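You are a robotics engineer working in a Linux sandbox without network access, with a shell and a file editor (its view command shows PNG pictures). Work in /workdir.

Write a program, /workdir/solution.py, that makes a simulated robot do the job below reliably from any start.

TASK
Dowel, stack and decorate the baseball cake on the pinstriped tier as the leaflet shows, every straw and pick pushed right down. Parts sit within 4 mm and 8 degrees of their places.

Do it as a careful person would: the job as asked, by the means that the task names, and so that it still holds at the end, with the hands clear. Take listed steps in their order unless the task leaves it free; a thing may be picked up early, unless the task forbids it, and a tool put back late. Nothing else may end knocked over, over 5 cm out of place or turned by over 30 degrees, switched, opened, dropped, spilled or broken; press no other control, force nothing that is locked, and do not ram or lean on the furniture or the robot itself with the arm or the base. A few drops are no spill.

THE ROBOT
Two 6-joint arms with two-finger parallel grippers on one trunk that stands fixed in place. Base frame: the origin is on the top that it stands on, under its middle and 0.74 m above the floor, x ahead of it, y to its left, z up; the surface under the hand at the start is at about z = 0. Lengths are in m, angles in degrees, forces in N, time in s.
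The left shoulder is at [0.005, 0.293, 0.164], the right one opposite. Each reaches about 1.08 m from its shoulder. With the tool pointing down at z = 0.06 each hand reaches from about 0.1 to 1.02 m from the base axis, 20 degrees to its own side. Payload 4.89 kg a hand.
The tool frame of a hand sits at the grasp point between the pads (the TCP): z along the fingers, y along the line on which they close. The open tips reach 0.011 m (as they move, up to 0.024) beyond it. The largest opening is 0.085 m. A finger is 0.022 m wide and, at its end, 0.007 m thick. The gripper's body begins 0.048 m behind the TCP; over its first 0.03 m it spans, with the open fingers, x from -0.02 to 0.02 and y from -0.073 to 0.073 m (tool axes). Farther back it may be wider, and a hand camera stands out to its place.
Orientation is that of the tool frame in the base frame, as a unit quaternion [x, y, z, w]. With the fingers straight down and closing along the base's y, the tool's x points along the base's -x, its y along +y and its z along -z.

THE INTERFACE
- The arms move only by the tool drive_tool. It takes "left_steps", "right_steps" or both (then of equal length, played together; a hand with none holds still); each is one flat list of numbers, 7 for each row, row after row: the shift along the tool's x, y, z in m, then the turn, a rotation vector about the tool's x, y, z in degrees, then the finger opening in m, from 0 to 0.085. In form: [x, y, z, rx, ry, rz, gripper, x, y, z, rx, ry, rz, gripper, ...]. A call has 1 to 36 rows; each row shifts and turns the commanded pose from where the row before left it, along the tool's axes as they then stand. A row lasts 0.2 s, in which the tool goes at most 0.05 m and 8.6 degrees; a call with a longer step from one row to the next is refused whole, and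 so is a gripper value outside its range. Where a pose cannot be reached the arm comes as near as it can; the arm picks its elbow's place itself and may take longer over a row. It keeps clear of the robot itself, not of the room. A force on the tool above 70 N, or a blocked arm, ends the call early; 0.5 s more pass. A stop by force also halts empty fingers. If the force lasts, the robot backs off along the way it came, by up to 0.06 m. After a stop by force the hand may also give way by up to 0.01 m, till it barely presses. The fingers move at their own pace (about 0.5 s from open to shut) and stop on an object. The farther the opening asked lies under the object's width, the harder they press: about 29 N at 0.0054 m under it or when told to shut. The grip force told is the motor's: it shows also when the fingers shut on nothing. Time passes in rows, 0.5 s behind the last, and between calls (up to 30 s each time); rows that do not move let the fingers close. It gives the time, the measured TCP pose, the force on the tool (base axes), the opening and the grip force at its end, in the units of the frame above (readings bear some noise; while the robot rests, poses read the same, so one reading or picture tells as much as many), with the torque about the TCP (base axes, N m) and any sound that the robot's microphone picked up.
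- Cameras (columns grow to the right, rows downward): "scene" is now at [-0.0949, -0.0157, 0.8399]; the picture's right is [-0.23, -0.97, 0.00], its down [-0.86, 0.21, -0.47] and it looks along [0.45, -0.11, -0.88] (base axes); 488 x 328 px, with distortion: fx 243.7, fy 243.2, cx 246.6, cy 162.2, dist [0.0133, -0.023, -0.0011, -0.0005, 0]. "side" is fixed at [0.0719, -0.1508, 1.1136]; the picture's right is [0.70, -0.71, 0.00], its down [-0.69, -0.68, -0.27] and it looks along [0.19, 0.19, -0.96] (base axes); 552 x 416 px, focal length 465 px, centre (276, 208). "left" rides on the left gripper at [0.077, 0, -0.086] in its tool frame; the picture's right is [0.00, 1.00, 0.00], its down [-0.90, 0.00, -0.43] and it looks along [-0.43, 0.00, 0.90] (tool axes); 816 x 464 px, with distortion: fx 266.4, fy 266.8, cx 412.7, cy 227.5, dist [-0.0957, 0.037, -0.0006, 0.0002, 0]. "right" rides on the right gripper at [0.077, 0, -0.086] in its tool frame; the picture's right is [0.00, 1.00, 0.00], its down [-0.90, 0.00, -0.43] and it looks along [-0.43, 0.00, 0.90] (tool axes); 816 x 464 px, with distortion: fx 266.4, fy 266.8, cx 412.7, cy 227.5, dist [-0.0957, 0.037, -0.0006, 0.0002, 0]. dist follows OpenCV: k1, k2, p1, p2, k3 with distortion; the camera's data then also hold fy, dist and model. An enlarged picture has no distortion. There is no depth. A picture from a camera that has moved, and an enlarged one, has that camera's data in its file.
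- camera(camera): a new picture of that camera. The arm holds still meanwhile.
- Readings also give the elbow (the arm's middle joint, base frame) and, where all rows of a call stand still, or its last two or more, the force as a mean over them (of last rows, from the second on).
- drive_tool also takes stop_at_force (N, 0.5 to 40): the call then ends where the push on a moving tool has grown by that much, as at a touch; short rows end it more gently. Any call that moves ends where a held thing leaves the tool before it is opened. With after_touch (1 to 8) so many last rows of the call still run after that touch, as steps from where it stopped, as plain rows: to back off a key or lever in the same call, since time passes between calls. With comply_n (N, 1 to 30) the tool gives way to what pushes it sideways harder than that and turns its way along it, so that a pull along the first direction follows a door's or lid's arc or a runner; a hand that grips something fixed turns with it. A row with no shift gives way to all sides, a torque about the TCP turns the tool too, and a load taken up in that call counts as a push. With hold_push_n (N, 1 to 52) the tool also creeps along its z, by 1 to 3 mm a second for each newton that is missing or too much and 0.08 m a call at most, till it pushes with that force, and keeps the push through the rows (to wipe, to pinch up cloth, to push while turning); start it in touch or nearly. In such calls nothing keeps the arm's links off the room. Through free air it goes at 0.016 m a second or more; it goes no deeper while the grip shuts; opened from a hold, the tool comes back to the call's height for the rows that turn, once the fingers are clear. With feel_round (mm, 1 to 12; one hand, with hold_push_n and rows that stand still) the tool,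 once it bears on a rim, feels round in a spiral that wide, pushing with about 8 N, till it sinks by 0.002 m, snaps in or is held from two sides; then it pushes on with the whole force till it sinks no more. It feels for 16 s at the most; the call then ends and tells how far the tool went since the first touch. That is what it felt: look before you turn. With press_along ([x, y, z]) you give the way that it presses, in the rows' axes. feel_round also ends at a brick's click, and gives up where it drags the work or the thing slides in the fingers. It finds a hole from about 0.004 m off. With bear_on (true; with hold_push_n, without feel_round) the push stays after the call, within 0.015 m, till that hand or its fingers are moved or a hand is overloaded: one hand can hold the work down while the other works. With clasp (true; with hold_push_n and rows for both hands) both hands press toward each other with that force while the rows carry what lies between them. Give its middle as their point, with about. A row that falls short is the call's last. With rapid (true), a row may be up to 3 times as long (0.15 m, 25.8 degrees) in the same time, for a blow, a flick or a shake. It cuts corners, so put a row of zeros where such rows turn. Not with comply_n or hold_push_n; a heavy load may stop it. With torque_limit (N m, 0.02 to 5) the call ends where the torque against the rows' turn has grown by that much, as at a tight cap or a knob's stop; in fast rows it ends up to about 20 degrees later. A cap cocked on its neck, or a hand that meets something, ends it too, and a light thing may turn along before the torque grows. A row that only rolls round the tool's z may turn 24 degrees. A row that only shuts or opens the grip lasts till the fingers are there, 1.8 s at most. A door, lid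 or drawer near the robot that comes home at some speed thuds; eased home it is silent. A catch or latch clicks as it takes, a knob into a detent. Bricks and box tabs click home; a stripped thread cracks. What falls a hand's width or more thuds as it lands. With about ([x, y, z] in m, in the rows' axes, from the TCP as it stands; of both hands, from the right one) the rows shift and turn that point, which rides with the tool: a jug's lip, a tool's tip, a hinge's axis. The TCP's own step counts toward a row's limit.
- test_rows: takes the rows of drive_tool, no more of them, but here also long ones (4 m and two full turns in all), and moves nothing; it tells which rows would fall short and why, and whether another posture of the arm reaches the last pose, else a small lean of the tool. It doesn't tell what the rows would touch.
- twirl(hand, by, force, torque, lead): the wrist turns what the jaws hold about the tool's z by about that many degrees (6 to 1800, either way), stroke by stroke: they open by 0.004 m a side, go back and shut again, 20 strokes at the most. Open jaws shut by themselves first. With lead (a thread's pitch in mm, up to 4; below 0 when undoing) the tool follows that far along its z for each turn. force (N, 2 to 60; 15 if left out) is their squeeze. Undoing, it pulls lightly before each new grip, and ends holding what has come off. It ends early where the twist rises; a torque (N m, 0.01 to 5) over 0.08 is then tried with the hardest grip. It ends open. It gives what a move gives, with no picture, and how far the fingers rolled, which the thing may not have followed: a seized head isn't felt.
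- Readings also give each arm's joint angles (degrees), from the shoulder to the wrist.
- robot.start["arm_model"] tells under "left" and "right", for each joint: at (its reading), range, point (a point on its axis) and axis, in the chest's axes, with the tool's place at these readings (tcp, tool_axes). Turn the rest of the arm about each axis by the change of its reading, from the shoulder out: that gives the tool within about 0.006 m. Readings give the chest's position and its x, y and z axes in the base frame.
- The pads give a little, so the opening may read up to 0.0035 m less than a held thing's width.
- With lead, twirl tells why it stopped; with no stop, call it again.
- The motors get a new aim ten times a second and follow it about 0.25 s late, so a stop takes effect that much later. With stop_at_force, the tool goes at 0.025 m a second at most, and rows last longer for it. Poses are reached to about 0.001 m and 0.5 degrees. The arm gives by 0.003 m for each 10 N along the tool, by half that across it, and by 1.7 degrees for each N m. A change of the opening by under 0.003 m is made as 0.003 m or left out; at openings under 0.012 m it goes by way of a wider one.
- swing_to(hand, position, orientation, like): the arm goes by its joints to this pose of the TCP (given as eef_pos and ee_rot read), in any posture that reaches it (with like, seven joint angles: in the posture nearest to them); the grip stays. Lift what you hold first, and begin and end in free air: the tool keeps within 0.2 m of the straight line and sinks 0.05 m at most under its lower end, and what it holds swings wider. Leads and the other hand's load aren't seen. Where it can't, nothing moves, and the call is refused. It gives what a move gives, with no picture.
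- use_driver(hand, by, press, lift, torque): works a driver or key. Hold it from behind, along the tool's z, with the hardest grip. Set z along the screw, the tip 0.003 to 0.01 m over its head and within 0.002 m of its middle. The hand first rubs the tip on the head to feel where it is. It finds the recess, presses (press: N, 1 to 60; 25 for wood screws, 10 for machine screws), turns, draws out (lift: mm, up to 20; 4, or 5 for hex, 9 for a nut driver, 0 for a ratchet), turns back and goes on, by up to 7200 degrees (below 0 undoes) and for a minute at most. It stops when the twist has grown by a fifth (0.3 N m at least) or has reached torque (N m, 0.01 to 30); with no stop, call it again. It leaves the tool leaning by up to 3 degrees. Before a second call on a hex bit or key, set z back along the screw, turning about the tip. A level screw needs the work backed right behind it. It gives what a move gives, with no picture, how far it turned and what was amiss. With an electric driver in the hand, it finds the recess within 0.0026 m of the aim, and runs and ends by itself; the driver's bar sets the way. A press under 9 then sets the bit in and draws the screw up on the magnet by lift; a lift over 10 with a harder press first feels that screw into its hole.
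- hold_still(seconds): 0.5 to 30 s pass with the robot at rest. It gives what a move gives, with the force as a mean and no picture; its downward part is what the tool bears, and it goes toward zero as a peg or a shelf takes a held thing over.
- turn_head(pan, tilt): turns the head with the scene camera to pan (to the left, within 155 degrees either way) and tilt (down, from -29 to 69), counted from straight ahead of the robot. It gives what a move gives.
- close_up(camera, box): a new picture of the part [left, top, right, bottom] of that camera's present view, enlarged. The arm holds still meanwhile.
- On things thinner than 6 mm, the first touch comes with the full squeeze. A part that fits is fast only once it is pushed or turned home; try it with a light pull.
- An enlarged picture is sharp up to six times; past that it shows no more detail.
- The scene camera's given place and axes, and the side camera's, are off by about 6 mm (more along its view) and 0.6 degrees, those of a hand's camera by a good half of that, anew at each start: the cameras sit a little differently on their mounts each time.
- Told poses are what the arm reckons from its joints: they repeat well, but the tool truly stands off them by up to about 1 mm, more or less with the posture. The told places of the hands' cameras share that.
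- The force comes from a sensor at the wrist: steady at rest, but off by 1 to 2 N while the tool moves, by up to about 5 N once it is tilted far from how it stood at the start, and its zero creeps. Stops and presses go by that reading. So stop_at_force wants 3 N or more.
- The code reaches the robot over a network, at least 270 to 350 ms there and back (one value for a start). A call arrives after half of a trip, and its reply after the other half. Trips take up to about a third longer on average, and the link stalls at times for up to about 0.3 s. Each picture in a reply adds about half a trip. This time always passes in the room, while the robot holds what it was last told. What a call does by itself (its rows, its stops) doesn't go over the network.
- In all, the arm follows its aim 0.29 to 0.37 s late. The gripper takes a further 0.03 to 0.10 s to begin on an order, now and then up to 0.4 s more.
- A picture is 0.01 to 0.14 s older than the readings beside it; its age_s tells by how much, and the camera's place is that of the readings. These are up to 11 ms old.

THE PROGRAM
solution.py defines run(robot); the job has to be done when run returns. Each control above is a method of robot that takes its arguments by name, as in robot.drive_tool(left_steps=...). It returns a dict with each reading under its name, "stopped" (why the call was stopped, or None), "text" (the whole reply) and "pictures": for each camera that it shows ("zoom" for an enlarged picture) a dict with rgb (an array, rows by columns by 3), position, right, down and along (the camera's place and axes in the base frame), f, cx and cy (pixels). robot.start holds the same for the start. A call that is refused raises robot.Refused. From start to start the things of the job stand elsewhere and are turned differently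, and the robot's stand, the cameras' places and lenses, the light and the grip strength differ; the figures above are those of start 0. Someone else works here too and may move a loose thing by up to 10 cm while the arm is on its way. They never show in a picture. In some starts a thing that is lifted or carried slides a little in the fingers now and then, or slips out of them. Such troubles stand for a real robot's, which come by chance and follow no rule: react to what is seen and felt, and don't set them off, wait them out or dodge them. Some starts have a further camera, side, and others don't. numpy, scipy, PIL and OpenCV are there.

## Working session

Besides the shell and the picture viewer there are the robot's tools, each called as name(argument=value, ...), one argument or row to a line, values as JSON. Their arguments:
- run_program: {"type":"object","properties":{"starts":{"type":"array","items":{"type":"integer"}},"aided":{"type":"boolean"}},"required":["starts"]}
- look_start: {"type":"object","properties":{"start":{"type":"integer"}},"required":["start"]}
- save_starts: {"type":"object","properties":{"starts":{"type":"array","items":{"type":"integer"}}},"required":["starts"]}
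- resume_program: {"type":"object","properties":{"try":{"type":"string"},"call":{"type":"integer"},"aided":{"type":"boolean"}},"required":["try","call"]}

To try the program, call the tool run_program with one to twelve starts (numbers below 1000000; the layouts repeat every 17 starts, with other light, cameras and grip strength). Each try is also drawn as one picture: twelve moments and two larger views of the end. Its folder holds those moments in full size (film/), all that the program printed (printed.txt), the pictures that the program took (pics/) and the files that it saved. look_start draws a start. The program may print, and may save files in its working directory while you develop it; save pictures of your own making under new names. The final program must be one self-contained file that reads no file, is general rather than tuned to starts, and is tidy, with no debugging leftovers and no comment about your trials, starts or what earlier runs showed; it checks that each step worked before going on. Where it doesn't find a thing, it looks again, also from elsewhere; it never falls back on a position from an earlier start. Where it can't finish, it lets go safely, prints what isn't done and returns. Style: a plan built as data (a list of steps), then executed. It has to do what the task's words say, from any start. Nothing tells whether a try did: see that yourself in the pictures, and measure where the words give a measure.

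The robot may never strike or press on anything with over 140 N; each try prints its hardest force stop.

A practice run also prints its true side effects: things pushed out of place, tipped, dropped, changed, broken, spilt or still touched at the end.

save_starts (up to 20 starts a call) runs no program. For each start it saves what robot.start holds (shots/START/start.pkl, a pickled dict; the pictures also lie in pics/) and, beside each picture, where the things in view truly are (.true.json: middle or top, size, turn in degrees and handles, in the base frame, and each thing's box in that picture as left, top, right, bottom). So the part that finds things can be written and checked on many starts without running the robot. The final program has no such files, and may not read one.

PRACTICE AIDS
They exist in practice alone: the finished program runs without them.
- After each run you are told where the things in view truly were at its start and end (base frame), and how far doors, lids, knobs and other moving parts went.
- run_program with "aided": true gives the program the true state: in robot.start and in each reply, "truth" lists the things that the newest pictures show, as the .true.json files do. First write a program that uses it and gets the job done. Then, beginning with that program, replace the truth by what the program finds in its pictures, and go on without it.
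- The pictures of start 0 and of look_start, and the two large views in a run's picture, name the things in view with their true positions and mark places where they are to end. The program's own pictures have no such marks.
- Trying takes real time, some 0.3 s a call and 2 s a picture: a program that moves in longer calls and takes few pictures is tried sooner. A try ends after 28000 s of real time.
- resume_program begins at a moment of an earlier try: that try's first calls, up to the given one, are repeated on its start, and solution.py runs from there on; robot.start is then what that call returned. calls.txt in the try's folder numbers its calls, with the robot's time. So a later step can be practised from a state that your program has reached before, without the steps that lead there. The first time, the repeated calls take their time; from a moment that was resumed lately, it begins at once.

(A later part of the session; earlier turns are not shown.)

```bash
cd /workdir; cat src/p5_find.py
```

```text
# ---------------------------------------------------------------- finding things

SURE = {'base': 0.7, 'grass': 0.5, 'ball': 0.65, 'rack': 0.45}
HINT = {'base': 0.7, 'grass': 0.3, 'ball': 0.8, 'rack': 0.5}
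YAW_SEARCH = {'base': (360, 2), 'grass': (120, 4), 'ball': (180, 6), 'rack': (180, 2)}
BORDER = ([(x, y) for x in np.linspace(-0.9, 0.9, 10) for y in (1, -1)]
          + [(x, y) for x in (1, -1) for y in np.linspace(-0.8, 0.8, 6)])


def ramp(value, low, high):
    return np.clip((value - low) / (high - low), 0, 1)


def on_ball(arc, side, outward=0.0):
    """A point by one of the ball's two seams, `arc` degrees from the top toward the front."""
    latitude = np.radians(24 + arc ** 2 / 550) + outward / BALL_RADIUS
    arc = np.radians(arc)
    return BALL_MIDDLE * UP + (BALL_RADIUS + 0.0005) * np.array(
        [np.cos(latitude) * np.sin(arc), side * np.sin(latitude), np.cos(latitude) * np.cos(arc)])


def dark_spots(view, point, size):
    """How much darker each pixel is than the surroundings of a spot of this size."""
    pixels = size / view.pixel_size(point)
    shrink = min(1.0, 15 / pixels)
    light = view.tones[..., LIGHT]
    small = cv2.resize(light, None, fx=shrink, fy=shrink, interpolation=cv2.INTER_AREA)
    kernel = cv2.getStructuringElement(cv2.MORPH_ELLIPSE, (int(pixels * shrink) | 1,) * 2)
    around = cv2.resize(cv2.morphologyEx(small, cv2.MORPH_CLOSE, kernel), light.shape[::-1])
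    return ramp(around - light, 0.08, 0.45)


def redness(view, point, blur):
    """How much redder each pixel is than the ball's icing around it."""
    green, pixel = view.tones[..., GREEN], view.pixel_size(point)
    around = cv2.blur(np.clip(green, -0.02, 0.05), (int(0.02 / pixel),) * 2)
    return ramp(around - cv2.GaussianBlur(green, (0, 0), max(blur / pixel - 0.7, 0.3)), 0.005, 0.00006 / blur + 0.01)


def probes(view, kind, middle, stacked):
    """What a thing looks like: (image, heights, points in its frame, weight).

    The least of the image's values at those heights counts, as a mean over the points."""
    light, warm, green = np.moveaxis(view.tones, -1, 0)
    if kind == 'rack':
        wood = ramp(np.hypot(warm, green), 0.15, 0.33) * (warm > -0.2) * (green < 0.45)
        inside, outside = ([(x * (RACK_SIZE[0] / 2 + gap), y * (RACK_SIZE[1] / 2 + gap)) for x, y in BORDER]
                           for gap in (-0.004, 0.005))
        spine = [(x, 0) for x in np.linspace(-0.08, 0.08, 9)]
        return [(wood, (0, RACK_TOP), inside, 0.7), (wood, (RACK_TOP,), spine, 0.3),
                (wood, (0, RACK_TOP), outside, -0.8)]
    top = TOPS[kind]
    dark = dark_spots(view, middle + top * UP, 0.024)
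    if kind == 'grass':
        plain = 1 - ramp(green, 0.25, 0.45) * (1 - dark)
        holes = GRASS_HOLES + ([] if stacked or middle[2] > 0 else [np.zeros(3)])
        return [(np.maximum(dark, plain), (top,), holes, 1),
                (plain, (top,), ring(0.05, range(0, 360, 30)), -1),
                (plain, (top,), ring(0.03, (0, 120, 240)) + ring(0.016, range(0, 360, 60)), -1)]
    plain = 1 - ramp(np.hypot(warm - 0.12, green), 0.4, 0.25) * ramp(light, -0.7, -0.4) * (1 - dark)
    if kind == 'base':
        between = ring(0.086, (16, -16, 48, -48, 80, -80, 105, -105, 150, -150, 180))
        found = [(dark, (top,), CANDLE_HOLES + PENNANT_HOLES, 1 if stacked else 0.6),
                 (plain, (top,), between, -1)]
        return found if stacked else found + [(dark, (top,), STRAW_HOLES + [np.zeros(3)], 0.4),
                                              (plain, (top,), ring(0.062, range(0, 360, 30)), -0.5)]
    red = redness(view, middle + top * UP, 0.002)
    found = [(dark, (top,), [np.zeros(3)], 0.3), (plain, (top,), ring(0.01, range(0, 360, 45)), -0.5)]
    for arc in (5, 16, 27, 38):
        for outward, weight in ((0, 0.175), (0.01, -0.08), (-0.01, -0.08)):
            points = [on_ball(way * arc, side, outward) for way in (1, -1) for side in (1, -1)]
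            found.append((red if weight > 0 else np.maximum(red, plain), (points[0][2],), points, weight))
    return found


def search(view, kind, middle, reach, stacked=False, count=1):
    """The best matches for a thing within `reach` of a place, as (score, thing)."""
    step = 0.002
    pad = int(0.115 / step)
    size = (np.broadcast_to(reach, 2) / step).astype(int)
    xs, ys = (step * np.arange(-n - pad, n + pad + 1) for n in size)
    grid = middle + np.stack([*np.meshgrid(xs, ys, indexing='ij'), np.zeros((len(xs), len(ys)))], -1)
    layers = []
    for image, heights, points, weight in probes(view, kind, middle, stacked):
        level = np.min([view.sample(np.float32(image), grid + z * UP) * view.holds(grid + z * UP)
                        for z in heights], axis=0)
        layers.append((cv2.GaussianBlur(level, (0, 0), 0.6) * np.float32(weight / len(points)),
                       np.array(points)[:, :2]))
    rows, columns = 2 * size + 1
    best, best_yaw = np.full((rows, columns), -np.inf, np.float32), np.zeros((rows, columns))
    for yaw in range(0, *YAW_SEARCH[kind]):
        total = np.zeros((rows, columns), np.float32)
        for level, points in layers:
            for i, j in np.rint(points @ turn('z', yaw)[:2, :2].T / step).astype(int) + pad:
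                total += level[i:i + rows, j:j + columns]
        best_yaw[total > best] = yaw
        best = np.maximum(best, total)
    found = []
    for _ in range(count):
        i, j = np.unravel_index(best.argmax(), best.shape)
        found.append((float(best[i, j]), Thing(kind, grid[i + pad, j + pad], best_yaw[i, j])))
        best[max(i - 35, 0):i + 35, max(j - 35, 0):j + 35] = -np.inf
    return found


def search_ball(view, middle, reach, count):
    """The best matches for the ball from afar: a pale disc that is warmer than all around it."""
    xs, ys = (np.arange(-span, span + 0.002, 0.004) for span in np.broadcast_to(reach, 2))
    feet = middle + np.stack(np.meshgrid(xs, ys, [0.0]), -1).reshape(-1, 3)
    middles = (feet + BALL_MIDDLE * UP)[:, None]
    rays = unit(middles - view.origin)
    across, angles = unit(np.cross(rays, view.tool[:, 0])), np.radians(np.arange(0, 360, 15))[:, None]
    spokes = BALL_RADIUS * (np.cos(angles) * across + np.sin(angles) * np.cross(rays, across))
    _, warm, green = np.moveaxis(view.tones, -1, 0)
    pale = np.float32(ramp(np.hypot(warm - 0.2, green), 0.4, 0.25))
    inner, outer = (view.sample(np.float32(warm), middles + share * spokes) for share in (0.85, 1.15))
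    inside = np.mean([view.sample(pale, middles + share * spokes) for share in (0.3, 0.55, 0.8)], axis=0)
    scores = (ramp(inner - outer, 0.02, 0.1) * inside * view.holds(middles + 1.15 * spokes)).mean(1)
    found = []
    for _ in range(count):
        best = scores.argmax()
        near = np.linalg.norm(feet - feet[best], axis=1) < 0.07
        found.append((float(scores[best]), Thing('ball', feet[near & (scores > scores[best] - 0.02)].mean(0))))
        scores[near] = 0
    return found


def hints(view, kind, middle, reach, count, stacked=False):
    """Likely places of a thing in a wide picture, as (score, thing)."""
    found = (search_ball(view, middle, reach, count) if kind == 'ball'
             else search(view, kind, middle, reach, stacked, count))
    return [(score, thing) for score, thing in found if score > HINT[kind]]


# ---------------------------------------------------------------- measuring by edges

@dataclass
class Outline:
    """Points on edges of a thing, the edges' directions there, and their weights."""
    points: np.ndarray
    tangents: np.ndarray
    weights: np.ndarray


def joined(*outlines):
    return Outline(*map(np.concatenate, zip(*map(astuple, outlines))))


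def arc(centre, radius, angles=range(0, 360, 12), weight=1.0):
    spokes = np.array(ring(1.0, angles))
    return Outline(centre + radius * spokes, np.cross(UP, spokes), np.full(len(spokes), weight / len(spokes)))


def edge(start, end, count=20, weight=1.0):
    return Outline(np.linspace(start, end, count + 2)[1:-1], np.tile(unit(end - start), (count, 1)),
                   np.full(count, weight / count))


class Edges:
    """Scores outlines against a picture."""

    def __init__(self, view, point, blur):
        self.view = view
        self.slopes = view.slopes(max(blur / view.pixel_size(point), 0.6))

    def score(self, outline, shifts=np.zeros((1, 1, 3)), pale=False):
        """How well the outline lies on edges (0 to 1) after each set of shifts of its points.

        With `pale`, an edge counts against it unless the brighter side is on the outline's left."""
        view, points = self.view, outline.points + shifts
        along = unit(view.project(outline.points + 1e-4 * outline.tangents) - view.project(outline.points))
        right, down = (view.sample(slope, points) for slope in self.slopes)
        leftward = right * along[:, 1:] - down * along[:, :1]
        across = np.linalg.norm(leftward, axis=-1)
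        lengthwise = np.linalg.norm(right * along[:, :1] + down * along[:, 1:], axis=-1)
        strength = np.sqrt(np.minimum(across, 0.5)) * 2 * np.maximum(across - lengthwise, 0) / (across + 0.01)
        if pale:
            strength *= np.clip(leftward[..., LIGHT] / 0.03, -1, 1)
        return (strength * view.holds(points)) @ outline.weights / outline.weights.sum()

    def slide(self, outline, reach, step, axes=np.eye(3)[:2]):
        """The shift along the axes that fits the outline best, and its score."""
        centre = np.zeros(3)
        for reach, step in ((reach, step), (step, step / 4)):
            ticks = np.arange(-reach, reach + step / 2, step)
            shifts = centre + np.array(list(itertools.product(ticks, repeat=len(axes)))) @ axes
            scores = self.score(outline, shifts[:, None])
            centre = shifts[scores.argmax()]
        return centre, float(scores.max())


def hole_outline(centre, radius):
    return joined(arc(centre, radius + CHAMFER), arc(centre - CHAMFER * UP, radius))


def holes_of(kind):
    """A tier's holes as (place in its frame, radius)."""
    if kind == 'base':
        return ([(hole, WIDE_HOLE) for hole in STRAW_HOLES]
                + [(hole, NARROW_HOLE) for hole in CANDLE_HOLES + PENNANT_HOLES])
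    return [(hole, WIDE_HOLE) for hole in GRASS_HOLES] if kind == 'grass' else [(np.zeros(3), NARROW_HOLE)]


def sight_holes(view, tier, holes, reach=0.004):
    """Those of the tier's holes that the picture shows, as (place in its frame, place seen)."""
    top = TOPS[tier.kind]
    edges, seen = Edges(view, tier.point((0, 0, top)), 0.0003), []
    for local, radius in holes:
        expected = tier.point(local, top)
        if view.holds(expected, 10):
            shift, score = edges.slide(hole_outline(expected, radius), reach, 0.0004)
            if score > 0.3:
                seen.append((local, expected + shift))
    return seen


def fit_tier(view, tier, reach=0.004, filled=()):
    """The tier as its free holes in the picture place it, or None; a single hole keeps the yaw."""
    holes = [hole for hole in holes_of(tier.kind) if not any(apart(hole[0], place) < 0.01 for place in filled)]
    seen = sight_holes(view, tier, holes, reach)
    while len(seen) >= np.clip(len(holes), 1, 3):
        local, found = (np.array(points) @ [1, 1j, 0] for points in zip(*seen))
        twist = np.vdot(local - local.mean(), found - found.mean()) or np.exp(1j * np.radians(tier.yaw))
        centres = found - local * twist / abs(twist)
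        errors = abs(centres - centres.mean())
        if errors.max() < 0.001:
            foot = np.array([centres.mean().real, centres.mean().imag, tier.foot[2]])
            return replace(tier, foot=foot, yaw=float(np.angle(twist, deg=True)))
        del seen[errors.argmax()]
    return None


def fit_squeezed_grass(view, grass):
    """The grass tier as its holes place it while it is squeezed and may have sunk, or None."""
    for sunk in (0, 0.006, -0.006, 0.012, 0.018, 0.024):
        guess = replace(grass, foot=grass.foot - sunk * UP)
        seen = sight_holes(view, guess, holes_of('grass'), 0.007)
        if len(seen) == 3:
            local, found = (np.array(points)[:, :2] for points in zip(*seen))
            left, scales, right = np.linalg.svd((found - found.mean(0)).T @ np.linalg.pinv(local.T))
            if abs(scales[0] - 1) < 0.05 and scales[1] > 0.89 * scales[0]:
                top = view.origin + (at_height(found.mean(0), guess.top[2]) - view.origin) / scales[0]
                yaw = grass.yaw + wrap(heading((left @ right)[:, 0]) - grass.yaw)
                return replace(grass, foot=top - GRASS_TOP * UP, yaw=yaw)
    return None


def fit_ball_yaw(view, ball):
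    """The ball's yaw, from its stitches: they are chevrons that all point to its back."""
    red = np.float32(redness(view, ball.point((0, 0, BALL_TOP)), 0.0005))
    stitches = np.array([on_ball(-5.0 + 10.55 * index + 1.35 * abs(arm), side, arm * 0.001)
                         for index in range(-3, 5) for side in (1, -1) for arm in (-2.2, -1.2, 1.2, 2.2)])
    yaws = ball.yaw + np.r_[np.arange(-8, 8, 0.5), np.arange(172, 188, 0.5)]
    scores = np.array([view.sample(red, ball.foot + stitches @ turn('z', yaw).T).mean() for yaw in yaws])
    return yaws[scores.argmax()]


def rack_outline(view, rack):
    corners = [rack.point((x * RACK_SIZE[0] / 2, y * RACK_SIZE[1] / 2, 0))
               for x, y in ((1, 1), (-1, 1), (-1, -1), (1, -1), (1, 1))]
    sides = list(zip(corners, corners[1:]))
    return joined(*(edge(a + RACK_TOP * UP, b + RACK_TOP * UP) for a, b in sides),
                  *(edge(a, b) for a, b in sides if np.cross(b - a, view.origin - a)[2] < 0))


def fit_rack(view, rack):
    """The rack as the edges of its top place it."""
    edges, fits = Edges(view, rack.foot, 0.0008), []
    for yaw in rack.yaw + np.arange(-4, 4.1, 0.5):
        shift, score = edges.slide(rack_outline(view, replace(rack, yaw=yaw)), 0.006, 0.001)
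        fits.append((score, yaw, tuple(rack.foot + shift)))
    _, yaw, foot = max(fits)
    return replace(rack, foot=np.array(foot), yaw=yaw)


def colour_of(kind, tones):
    """How well the tones fit the colour of a kind of stick."""
    _, warm, green = np.moveaxis(tones, -1, 0)
    if kind == 'long straw':
        return ramp(warm, 0.25, -0.3)
    if kind in ('short straw', 'red pennant'):
        return ramp(green, -0.08, -0.3) * ramp(warm, *((1.0, 0.7) if kind == 'short straw' else (0.4, 0.7)))
    if kind == 'rod':
        return ramp(abs(warm - 0.45), 0.3, 0.15) * ramp(green, 0.04, 0.07)
    if kind == 'candle':
        return ramp(warm, 0.6, 0.9) * ramp(abs(green - 0.07), 0.2, 0.12)
    return ramp(warm, 0.5, 0.8) * ramp(green, 0.13, 0.28)


def likeness(views, stick):
    """How well the pictures show the stick's colour where the stick would be."""
    points = np.array([stick.point(local) for local in STICKS[stick.kind].coloured])
    points = points + np.array([np.zeros(3)] + ring(0.0025, range(0, 360, 60)))[:, None]
    values = [colour_of(stick.kind, view.sample(view.tones, points)).mean(1).max()
              for view in views if view.holds(points).all()]
    return np.mean(values) if values else 0.0


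def read_rack(views, rack, kinds):
    """Deals the kinds out to the rack's slots by their colours; gives the fit and the sticks."""
    def best(kind, slot):
        yaws = rack.yaw + np.arange(0, STICKS[kind].flat or 1, 90)
        options = [Thing(kind, rack.point(slot, STICKS[kind].racked), yaw, rack) for yaw in yaws]
        return max(((likeness(views, stick), stick) for stick in options), key=lambda pair: pair[0])

    table = {kind: [best(kind, slot) for slot in SLOTS] for kind in set(kinds)}
    scores = np.array([[score for score, _ in table[kind]] for kind in kinds])
    rows, slots = linear_sum_assignment(-scores)
    return scores[rows, slots].mean(), [table[kinds[row]][slot][1] for row, slot in zip(rows, slots)]


def fit_mount(views, base):
    """How a hand's camera sits on its mount, from pictures of the base tier's holes."""
    sightings = []
    for view in views:
        score, tier = search(view, 'base', base.foot, 0.03)[0]
        seen = sight_holes(view, tier, holes_of('base')) if score > SURE['base'] else []
        if len(seen) >= 5:
            sightings.append((view, np.array([local for local, _ in seen]),
                              view.project([place for _, place in seen])))
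    if len(sightings) < 2:
        return None

    def errors(guess):
        tier, out = Thing('base', at_height(guess[6:8], 0), np.degrees(guess[8])), []
        for view, holes, pixels in sightings:
            view.remount(guess[:6])
            places = tier.foot + holes @ turn('z', tier.yaw).T
            out.append((view.on_level(pixels, BASE_TOP) - places)[:, :2].ravel() / 0.0003)
        return np.concatenate(out + [guess[:3] / 0.004, guess[3:6] / 0.006])

    fit = least_squares(errors, np.r_[np.zeros(6), base.foot[:2], np.radians(base.yaw)], x_scale=0.001)
    return fit.x[:6] if np.std(fit.fun[:-6]) < 1.5 else None


def shaft(view, top, radius, low, high, weight):
    """Both sides of an upright cylinder, between two heights counted from `top`."""
    side = radius * unit(np.cross(UP, top - view.origin))
    return joined(*(edge(top + low * UP + way * side, top + high * UP + way * side, 12, weight / 2)
                    for way in (1, -1)))


def head_outline(view, stick):
    """The edges around a stick's upper end."""
    top = stick.point((0, 0, STICKS[stick.kind].length))
    far = heading(top - view.origin) + np.arange(-80, 81, 10)
    if 'straw' in stick.kind:
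        return joined(arc(top, 0.006), arc(top, 0.0052, weight=0.6), shaft(view, top, 0.006, -0.022, 0, 1))
    if stick.kind == 'rod':
        return joined(arc(top, 0.0037), shaft(view, top, 0.006, -0.05, -0.006, 1.5))
    if stick.kind == 'candle':
        return joined(arc(top, 0.0045, weight=0.7), arc(top - 0.004 * UP, 0.0064, far),
                      shaft(view, top, 0.0064, -0.026, -0.004, 1))
    if stick.kind != 'star':
        flag = [edge(stick.point((0.004, y, 0.134)), stick.point((0.03, y, 0.127)), 8, 0.2)
                for y in (0.0013, -0.0013)]
        return joined(arc(top, 0.003, weight=1.5), shaft(view, top, 0.003, -0.03, 0, 1), *flag)
    rim = [(radius * np.sin(angle), 0.06 + radius * np.cos(angle))
           for radius, angle in zip((0.022, 0.0095) * 3, np.radians(np.arange(-72, 73, 36)))]
    faces = [[stick.point((x, y, z)) for x, z in rim] for y in (0.004, -0.004)]
    return joined(*(edge(a, b, 6, 2) for a, b in list(zip(*faces))[::2]),
                  *(edge(a, b, 6) for face in faces for a, b in zip(face, face[1:])))


def fit_stick(view, stick, reach=0.005):
    """The stick, upright under its top as a close picture shows that, and how sure this is."""
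    stick = replace(stick, foot=stick.point((STICKS[stick.kind].lean, 0, 0)))
    outline = head_outline(view, stick)
    shift, score = Edges(view, outline.points[0], 0.0003).slide(outline, reach, 0.0004)
    return replace(stick, foot=stick.foot + shift), score


def fit_tip(view, tip, radius, middle):
    """Where a held stick's lower end is seen against a dark hole, or None; its height is taken as known.

    The end lies near the plane between the pads, of which `middle` is a point."""
    edges, side = Edges(view, tip, 0.00025), view.tool[:, 1]
    away = unit(at_height(tip - view.origin, 0))
    start = tip - (tip - middle) @ side * side
    end = arc(start, radius, heading(-away) + np.arange(-65, 66, 5))
    sides = shaft(view, start, radius, 0.001, 0.001 + 3.5 * radius, 1)
    shifts = np.array([along * away + across * side for along in np.arange(-0.006, 0.0061, 0.0002)
                       for across in np.arange(-0.0034, 0.0035, 0.0002)])[:, None]
    clearness = edges.score(end, shifts, pale=True)
    best = np.argmax(clearness + 0.3 * edges.score(end, shifts) + 0.7 * edges.score(sides, shifts))
    note('tip', round(clearness[best], 2), ((start + shifts[best, 0] - tip) @ np.array([away, side]).T * 1000).round(1), round(shifts[best, 0] @ side * 1000, 1))  # dev
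    return start + shifts[best, 0] if clearness[best] > 0.5 else None


def fit_hole(view, hole, tip, stem):
    """Where a hole is that a held stick partly hides; None if it is unclear."""
    outline = hole_outline(hole, stem + 0.0003)
    rays = view.origin - outline.points
    heights = tip[2] - hole[2] + np.linspace(0, 0.05, 50)[:, None, None]
    sight_lines = outline.points + rays / rays[:, 2:] * heights
    hidden = (np.linalg.norm((sight_lines - tip)[..., :2], axis=-1) < stem + 0.0005).any(0)
    outline.weights = outline.weights * np.where(hidden, 0.05, 1)
    shift, score = Edges(view, hole, 0.0003).slide(outline, 0.005, 0.0004)
    note('hole', round(score, 2), (shift[:2] * 1000).round(1), round(hidden.mean(), 2))  # dev
    return hole + shift if score > 0.4 else None


def straw_pride(view, straw):
    """How far a straw stands out of its hole, by how far its colour reaches; None if it is not there."""
    ray = straw.top - view.origin
    away, spans = unit(at_height(ray, 0)), np.arange(0.002, 0.024, 0.0002)
    points = straw.top + np.outer(spans, away)[:, None] + np.outer((-0.001, 0, 0.001), np.cross(UP, away))
    coloured = colour_of(straw.kind, view.sample(view.tones, points)).mean(1) > 0.5
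    if coloured.sum() < 3:
        return None
    return (spans[coloured][-1] - STICKS[straw.kind].stem) * -ray[2] / (ray @ away)


def first_line(views, outline, axis, reach):
    """How far a straight outline goes along an axis till it lies on an edge, or None."""
    ticks = np.arange(0, reach, 0.002)
    shifts = np.outer(ticks, axis)[:, None]
    scores = np.max([Edges(view, outline.points.mean(0) + axis * reach / 2, 0.0015).score(outline, shifts)
                     * view.clear_of_fingers(outline.points + shifts).mean(1) for view in views], axis=0)
    peaks = find_peaks(scores, height=max(0.12, 0.55 * scores.max()))[0]
    note('line', axis, [(round(ticks[i], 3), round(scores[i], 2)) for i in peaks])  # dev
    return ticks[peaks[0]] if len(peaks) else None
```

```bash
cd /workdir; cat src/p6_survey.py src/p7_sticks.py
```

```text
# ---------------------------------------------------------------- the survey

LOOK = {'base': (0.27, 0.125), 'grass': (0.22, 0.075), 'ball': (0.2, 0.06), 'rack': (0.3, 0.125)}


def glance(rig):
    """Wide pictures of the bench, for which the hands only rise and tilt."""
    views = [View(rig.lenses[hand.name], hand) for hand in rig.hands]
    moves = {}
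    for hand in rig.hands:
        wrist = at_height(hand.position - Arm.TOOL * hand.axes[:, 2], 0.62)
        axes = fingers_down(180, np.clip(100 * (wrist[0] - 0.34), -20, 32))
        joints = hand.arm.solve(wrist + Arm.TOOL * axes[:, 2], axes)[0]
        if np.isfinite(joints).all():
            rows = hand.along([hand.joints, joints])
            moves[hand] = rows + rows[-1:] * 2
    if moves:
        rig.drive(moves)
    for hand in rig.hands:
        view = picture(hand)
        keepv(view, 'glance_' + hand.name)  # dev
        view.grey = hand.grey = view.measure_grey()
        views[rig.hands.index(hand)].grey = hand.grey
        views.append(view)
    return views


def candidates(rig, views, kind):
    """Likely places of a kind of thing in wide pictures, where nothing else is known to stand."""
    found = [match for view in views for match in
             hints(view, kind, np.array([0.38, view.origin[1], 0]), (0.3, 0.56), 3)]
    taken = [thing for thing in rig.things if thing.kind in TOPS]
    taken += [thing for thing in rig.mistaken if thing.kind == kind]
    kept = []
    for _, thing in sorted(found, key=lambda match: -match[0]):
        if all(apart(thing.foot, other.foot) > 0.08 + 0.06 * (other.kind == 'base') for other in taken + kept):
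            kept.append(thing)
    return kept


def add_findings(rig, views):
    """Adds what the pictures show of the things that are not known yet."""
    for kind in ('base', 'grass'):
        if not rig.all(kind):
            rig.things += candidates(rig, views, kind)[:1]
    wanted = [kinds for kinds in RACKS if not rig.all(kinds[0])]
    for rack in candidates(rig, views, 'rack') if wanted else []:
        for kinds in wanted:
            fit, sticks = max((read_rack([view], rack, kinds) for view in views), key=lambda read: read[0])
            if fit > 0.7 and not rig.all(kinds[0]):
                rig.things += [rack, *sticks]
    if not rig.all('ball'):
        rig.things += candidates(rig, views, 'ball')[:1]
    rig.wide_views += views
    bound_room(rig)
    find_wall(rig)


def bound_room(rig):
    """Counts the bench beyond the things of the job as taken."""
    room, points = rig.room, []
    for thing in rig.things:
        points += [(x + r, y + r) for x, y, r, *_ in thing.posts() if thing.kind != 'ball']
    if points:
        far, left = np.max(points, axis=0)
        room.leaflet_foot, room.neighbour = far + 0.002, left + 0.025
        room.leaflet_end = min(thing.foot[1] for thing in rig.things if thing.kind in TOPS) + 0.08


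def missing(rig):
    return [kind for kind in (*TOPS, RACKS[0][0], RACKS[1][0]) if not rig.all(kind)]


def other_viewpoints(rig, around):
    """Wide pictures from one place after another, the nearest first."""
    spots = [np.array([x, y, 0.05]) for x in (0.28, 0.48) for y in np.arange(-0.75, 0.4, 0.22)
             if rig.room.right_wall + 0.1 < y]
    for spot in sorted(spots, key=lambda spot: apart(spot, around)):
        try:
            hand = go_and_look(rig.hands, spot, 0.42, ignore=rig.things)
        except Trouble:
            continue
        yield picture(hand)


def find_wall(rig):
    start = min([rig.right.position[1] - 0.03] + [y - r for thing in rig.things for _, y, r, *_ in thing.posts()])
    gap = first_line(rig.wide_views, edge(np.array([0.2, start, 0]), np.array([0.45, start, 0]), 40),
                     np.array([0.0, -1.0, 0.0]), 0.45)
    rig.room.right_wall = start - (0.06 if gap is None else gap - 0.015)


def find_leaflet(rig):
    """Moves the limits of the free bench out to the leaflet's foot and its right end."""
    room, base = rig.room, rig.the('base')
    hand = go_and_look(rig.hands, np.array([room.leaflet_foot + 0.03, base.foot[1], 0.03]), 0.4,
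                       yaws=np.arange(150.0, 211, 10), ignore=rig.things)
    view = picture(hand)
    keepv(view, 'leaflet')  # dev
    start = np.array([room.leaflet_foot - 0.01, base.foot[1], 0])
    gap = first_line([view], edge(start, start + [0, 0.25, 0], 40), np.array([1.0, 0.0, 0.0]), 0.2)
    if gap is not None:
        room.leaflet_foot = start[0] + gap - 0.003
        start = np.array([start[0] + gap, base.foot[1] - 0.13, 0])
        gap = first_line([view], edge(start, start + [0.035, 0, 0.07], 30), np.array([0.0, 1.0, 0.0]), 0.13)
        room.leaflet_end = start[1] + (gap or 0) - 0.01


def calibrate(hand):
    """Finds how the hand's camera sits, from the base tier's holes as seen from three sides."""
    base, views = hand.rig.the('base'), []
    for yaw, distance, tilt in ((180, 0.33, 1), (60, 0.22, 19), (300, 0.22, 11)):
        with suppress(Trouble):
            go_and_look([hand], base.top, distance, yaw + np.arange(-40.0, 41, 10),
                        sorted(LOOK_TILTS, key=lambda other: abs(other - tilt)))
            views.append(close_up(hand, base.top, 0.115))
            keepv(views[-1], 'cal_' + hand.name)  # dev
    mount = fit_mount(views, base)
    if mount is None:
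        examine([hand], base)
        raise Trouble(f'the {hand.name} camera could not be checked against the base tier')
    hand.mount = mount
    note('mount', hand.name, (mount[:3] * 1000).round(1), np.degrees(mount[3:]).round(2))  # dev


def measure(rig, view, thing, reach):
    """The thing as a picture places it within `reach` of where it was, or None."""
    stacked = any(rider.kind in TOPS for rider in rig.riders(thing))
    score, seen = search(view, thing.kind, thing.foot, reach, stacked)[0]
    note('measure', thing.kind, round(score, 2), ((seen.foot - thing.foot)[:2] * 1000).round())  # dev
    if score < SURE[thing.kind]:
        return None
    seen.yaw = thing.yaw + wrap(seen.yaw - thing.yaw, YAW_SEARCH[thing.kind][0])
    if thing.kind == 'rack':
        return fit_rack(view, seen)
    seen = fit_tier(view, seen, filled=[turn('z', -thing.yaw) @ (rider.foot - thing.foot) for rider in rig.things
                                        if rider.on is thing and (stacked or 'straw' not in rider.kind)])
    if seen and thing.kind == 'ball':
        seen.yaw = fit_ball_yaw(view, seen)
    return seen


def relocate(rig, thing, hand):
    """Looks for a thing that is not where it was: from here, then from elsewhere."""
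    views = itertools.chain([picture(hand)], other_viewpoints(rig, thing.foot))
    stacked = any(rider.kind in TOPS for rider in rig.riders(thing))
    others = [other for other in rig.things if other is not thing and other.on is None]
    for view in itertools.islice(views, 6):
        keepv(view, 'relocate')  # dev
        for _, seen in hints(view, thing.kind, thing.foot, 0.2, 2, stacked):
            if all(apart(seen.foot, other.foot) > 0.08 for other in others):
                seen.yaw = thing.yaw + wrap(seen.yaw - thing.yaw, YAW_SEARCH[thing.kind][0])
                rig.shift(thing, seen)
                return
    raise Trouble(f'the {thing.kind} cannot be found again')


def examine(hands, thing):
    """Takes a close look at a tier or a rack and notes where it stands; gives the picture."""
    rig, (distance, margin) = hands[0].rig, LOOK[thing.kind]
    for _ in range(3):
        hand = go_and_look(hands, thing.top, distance, ignore=[thing, *rig.riders(thing)])
        view = close_up(hand, thing.top, margin)
        keepv(view, 'examine_' + thing.kind)  # dev
        seen = measure(rig, view, thing, 0.025)
        if seen:
            rig.shift(thing, seen)
            return view
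        relocate(rig, thing, hand)
    raise Trouble(f'the {thing.kind} cannot be made out')


def find_the_rest(rig):
    """Looks from one place after another till nothing is missing."""
    views = other_viewpoints(rig, at_height((0.4, rig.room.right_wall + 0.2), 0))
    while missing(rig):
        view = next(views, None)
        if view is None:
            rig.mistaken.clear()
            raise Trouble('not found: ' + ', '.join(missing(rig)))
        keepv(view, 'elsewhere')  # dev
        add_findings(rig, [view])
    note('found', *['%s %s %d' % (t.kind, t.foot[:2].round(3), t.yaw) for t in rig.things if t.kind in TOPS])  # dev


def find_things(rig):
    add_findings(rig, glance(rig))
    find_the_rest(rig)


def check_cameras(rig):
    for hand in rig.hands:
        calibrate(hand)


def measure_things(rig):
    """Takes a close look at each thing; what does not bear it is looked for elsewhere."""
    find_the_rest(rig)
    for thing in sorted((t for t in rig.things if t.kind in TOPS), key=lambda t: t.foot[1]):
        try:
            examine(rig.hands, thing)
        except Trouble:
            rig.mistaken.append(thing)
            rig.things = [other for other in rig.things if thing not in (other, other.on)]
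            raise
    bound_room(rig)
    find_leaflet(rig)
    note('measured', *['%s %s %.1f' % (t.kind, t.foot[:2].round(4), t.yaw) for t in rig.things if t.kind in TOPS], rig.room)  # dev


# ---------------------------------------------------------------- straws, rod and picks

STICK_OPENING, HOVER = 0.03, 0.014
FLAG_PLAY = np.array([0, 4, -4, 8, -8])       # how far a flag may stand askew between the pads
SCAN = (0, -0.004, 0.004, -0.008, 0.008)
DITHER = [np.zeros(3)] * 2 + ring(0.0014, (0, 180, 90, 270)) + ring(0.0028, range(0, 360, 60))


@dataclass
class Seat:
    """Where a kind of stick belongs: a hole of a tier, and the stick's turn against the tier."""
    kind: str
    tier: str
    hole: np.ndarray
    turn: float = 0.0

    def mouth(self, rig):
        return rig.the(self.tier).point(self.hole, TOPS[self.tier])

    def yaw(self, rig):
        return rig.the(self.tier).yaw + self.turn

    def occupant(self, rig):
        return next((stick for stick in rig.all(self.kind, placed=True)
                     if apart(stick.foot, self.mouth(rig)) < 0.008), None)

    def fill(self, rig, stick):
        stick.foot = self.mouth(rig) - STICKS[self.kind].sink * UP
        stick.on, stick.yaw = rig.the(self.tier), self.yaw(rig)


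def stick_job(rig, seat, stick):
    kind, mouth = STICKS[stick.kind], seat.mouth(rig)
    pick = Visit(stick.foot + kind.grip * UP, max(RACK_TOP - kind.racked + 0.015, 0.045), STICK_OPENING,
                 [stick.top - 0.003 * UP], [stick])
    depth = min(kind.sink, kind.grip - finger_reach(0) - 0.002)
    place = Visit(mouth + (kind.grip - depth) * UP, depth + HOVER, kind.width + 0.012,
                  [mouth + 0.003 * UP], [stick], rig.the(seat.tier))
    if not kind.flat:
        return Job(pick, place)
    turns = seat.yaw(rig) - stick.yaw + np.arange(0, 360, kind.flat)
    if stick.kind == 'star':
        return Job(pick, place, stick.yaw + np.array([0, 180]), turns)
    return Job(pick, place, stick.yaw + 180 + FLAG_PLAY, turns, yaw_costs=abs(FLAG_PLAY) / 2)


def spare_sticks(rig, kind):
    """Those still in their rack, first the ones that are most in the right arm's way."""
    return sorted(rig.all(kind, placed=False), key=lambda stick: rig.right.arm.distance(stick.foot))


def rehearse_stick(rig, seat):
    if seat.occupant(rig):
        return 0.0
    for stick in spare_sticks(rig, seat.kind):
        cost = least_cost(rig, stick_job(rig, seat, stick))
        if np.isfinite(cost):
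            seat.fill(rig, stick)
            return cost
    return np.inf


def plan_stick(rig, seat):
    trouble = Trouble(f'no {seat.kind} is left')
    for stick in spare_sticks(rig, seat.kind):
        try:
            return stick, choose_stance(rig, stick_job(rig, seat, stick))
        except Trouble as error:
            trouble = error
    raise trouble


def take_stick(stance, stick):
    """Draws the stick out of its rack."""
    hand, kind = stance.hand, STICKS[stick.kind]
    hand.opening = STICK_OPENING
    hand.travel(stance.picking[-1])
    view = close_up(hand, [stick.top, stick.top - 0.03 * UP], 0.035)
    seen, score = fit_stick(view, stick)
    keepv(view, 'pre_' + stick.kind, stick=stick.foot, yaw=stick.yaw, kind=stick.kind)  # dev
    note('pre', stick.kind, round(score, 2), round(likeness([view], seen), 2), ((seen.foot - stick.foot)[:2] * 1000).round(1))  # dev
    if score < 0.2 or likeness([view], seen) < 0.3:
        raise Trouble(f'the {stick.kind} is not where it was')
    spot, above = seen.foot + kind.grip * UP, hand.position[2]
    hand.go(at_height(spot, above - 0.008), stance.pick_axes)
    touched = hand.feel(spot, stance.pick_axes, step=0.005, force=5)
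    if not touched:
        hand.grip(kind.pinch)
    note('grip', touched, hand.width, hand.squeeze)  # dev
    if touched or not hand.gripping or abs(hand.width - kind.width) > 0.004:
        hand.release(STICK_OPENING)
        hand.go(at_height(hand.position, above))
        raise Trouble(f'the fingers have missed the {stick.kind}')
    hand.take(stick)
    hand.rise(stance.job.pick.rise, step=0.015)


def move_tip(hand, axes, place, **options):
    """Takes the held stick's end to a place, or till it touches something."""
    return hand.feel(place - axes @ hand.hold, axes, **options)


def back_out(hand, mouth):
    """Lifts the held stick's end off the top beside the hole; an early touch tells that it hangs lower."""
    if hand.held_foot[2] > mouth[2] + 0.001:
        hand.note_foot(at_height(hand.held_foot, mouth[2] - 0.001))
    hand.rise(mouth[2] + 0.005 - hand.held_foot[2], step=0.004)


def look_at_tip(hand, mouth):
    view = close_up(hand, [hand.held_foot + 0.025 * UP, mouth], 0.018)
    keepv(view, 'aim_' + hand.held.kind, tip=hand.held_foot, hole=mouth, kind=hand.held.kind)  # dev
    return view


def find_tip(hand, axes, mouth):
    """Notes where the held stick's end is, by holding its edge in front of the dark hole."""
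    stem, ray = STICKS[hand.held.kind].stem, mouth - hand.position - axes @ CAMERA
    away = unit(at_height(ray, 0))
    spot = mouth + min(stem * -ray[2] / (ray @ away), HOVER) * UP
    for offset in SCAN:
        if move_tip(hand, axes, spot + offset * away, step=0.002):
            back_out(hand, mouth)
            move_tip(hand, axes, spot + offset * away, step=0.002)
        seen = fit_tip(look_at_tip(hand, mouth), at_height(mouth, hand.held_foot[2]), stem, hand.position)
        if seen is not None:
            hand.note_foot(seen)
            return


def enter_hole(hand, axes, mouth):
    """Puts the held stick's end into the hole that is seen near `mouth`; gives where that hole is."""
    mouth = fit_hole(look_at_tip(hand, mouth), mouth, hand.held_foot, STICKS[hand.held.kind].stem)
    if mouth is None:
        raise Trouble('the hole is not where it was')
    for offset in DITHER:
        find_tip(hand, axes, mouth)
        move_tip(hand, axes, mouth + offset + 0.0025 * UP, step=0.002)
        for force in (3, 5):
            if hand.held_foot[2] < mouth[2] + 0.003:
                move_tip(hand, axes, mouth + offset - 0.008 * UP, step=0.0007, force=force)
                note('entry', force, ((hand.held_foot - mouth) * 1000).round(1))  # dev
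            if hand.held_foot[2] < mouth[2] - 0.0052:
                return mouth
            if hand.held_foot[2] > mouth[2] + 0.001:
                break
        back_out(hand, mouth)
    raise Trouble(f'the {hand.held.kind} does not find its hole')


def push_home(hand, axes, mouth):
    """Pushes a pick down till it bottoms, and a straw as far as the fingers can follow it."""
    kind, level = STICKS[hand.held.kind], mouth - axes @ hand.hold
    limit = kind.grip - finger_reach(0) - 0.002
    easy = limit if limit < kind.sink else kind.sink - 0.009
    hand.feel(level - easy * UP, axes, step=0.003, force=4)
    for force in (4, 5.5):
        if limit > kind.sink or level[2] - hand.position[2] < limit - 0.002:
            hand.feel(level - min(kind.sink + 0.008, limit) * UP, axes, force=force)
        depth = level[2] - hand.position[2]
        note('home', round(depth * 1000, 1), bool(hand.rig.state['stopped']))  # dev
        if depth > min(kind.sink, limit) - 0.007:
            return
    raise Trouble(f'the {hand.held.kind} does not go down')


def return_stick(stance):
    """Stands the held stick in its rack again."""
    hand, stick, place = stance.hand, stance.hand.held, stance.job.place
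    if apart(hand.position, place.spot) < 0.01:
        hand.go(at_height(hand.position, place.spot[2] + place.rise), step=0.008)
    hand.travel(stance.picking[-1])
    slot = min((stick.on.point(slot, RACK_TOP) for slot in SLOTS), key=lambda slot: apart(slot, stick.foot))
    stick.foot = at_height(enter_hole(hand, stance.pick_axes, slot), stick.foot[2])
    move_tip(hand, stance.pick_axes, stick.foot, step=0.002, force=4)
    hand.release(STICK_OPENING)
    hand.rise(stance.job.pick.rise)


def insert_stick(stance, mouth):
    """Sets the held stick into a hole and lets go; gives where the hole was seen."""
    hand, axes = stance.hand, stance.place_axes
    hand.travel(stance.placing[-1])
    mouth = enter_hole(hand, axes, mouth)
    push_home(hand, axes, mouth)
    hand.release(STICKS[hand.held.kind].width + 0.012)
    return mouth


def press_straw(hand, straw):
    """Presses a straw flush with the shut finger tips."""
    above = hand.position
    hand.grip(0.004)
    flush = straw.top + finger_reach(0) * UP
    hand.feel(flush + 0.024 * UP, step=0.004)
    hand.feel(flush + 0.0005 * UP, force=5)
    hand.go(above)


def check_stick(hand, stick):
    """Makes sure by a close picture that the stick stands in its hole, and a straw flush."""
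    for _ in range(3):
        view = close_up(hand, [stick.top, stick.top - 0.02 * UP], 0.03)
        keepv(view, 'after_' + stick.kind, stick=stick.foot, yaw=stick.yaw, kind=stick.kind)  # dev
        if 'straw' in stick.kind:
            pride = straw_pride(view, stick)
            note('pride', pride)  # dev
            if pride is None:
                break
            if pride < 0.0025:
                return
            press_straw(hand, stick)
        else:
            seen, score = fit_stick(view, stick)
            note('stands', round(score, 2), round(likeness([view], seen), 2), ((seen.foot - stick.foot)[:2] * 1000).round(1))  # dev
            if score > 0.18 and likeness([view], seen) > 0.2:
                return
            break
    raise Trouble(f'the {stick.kind} is not seen to be home')


def set_stick(rig, seat):
    stick = seat.occupant(rig)
    if stick:
        hand = go_and_look(rig.hands, stick.top, 0.15, tilts=(20, 30, 10), ignore=rig.things)
        check_stick(hand, stick)
        return
    stick, stance = plan_stick(rig, seat)
    hand = stance.hand
    try:
        take_stick(stance, stick)
        mouth = insert_stick(stance, seat.mouth(rig))
    except Trouble:
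        if hand.held and hand.gripping:
            return_stick(stance)
        raise
    seat.fill(rig, stick)
    stick.foot = at_height(mouth, stick.foot[2])
    hand.rise(0.04)
    check_stick(hand, stick)
    note('true', brief(sorted(tr(rig, stick.kind.split()[-1]), key=lambda t: apart(t['centre'], mouth))[:1]), mouth)  # dev
```

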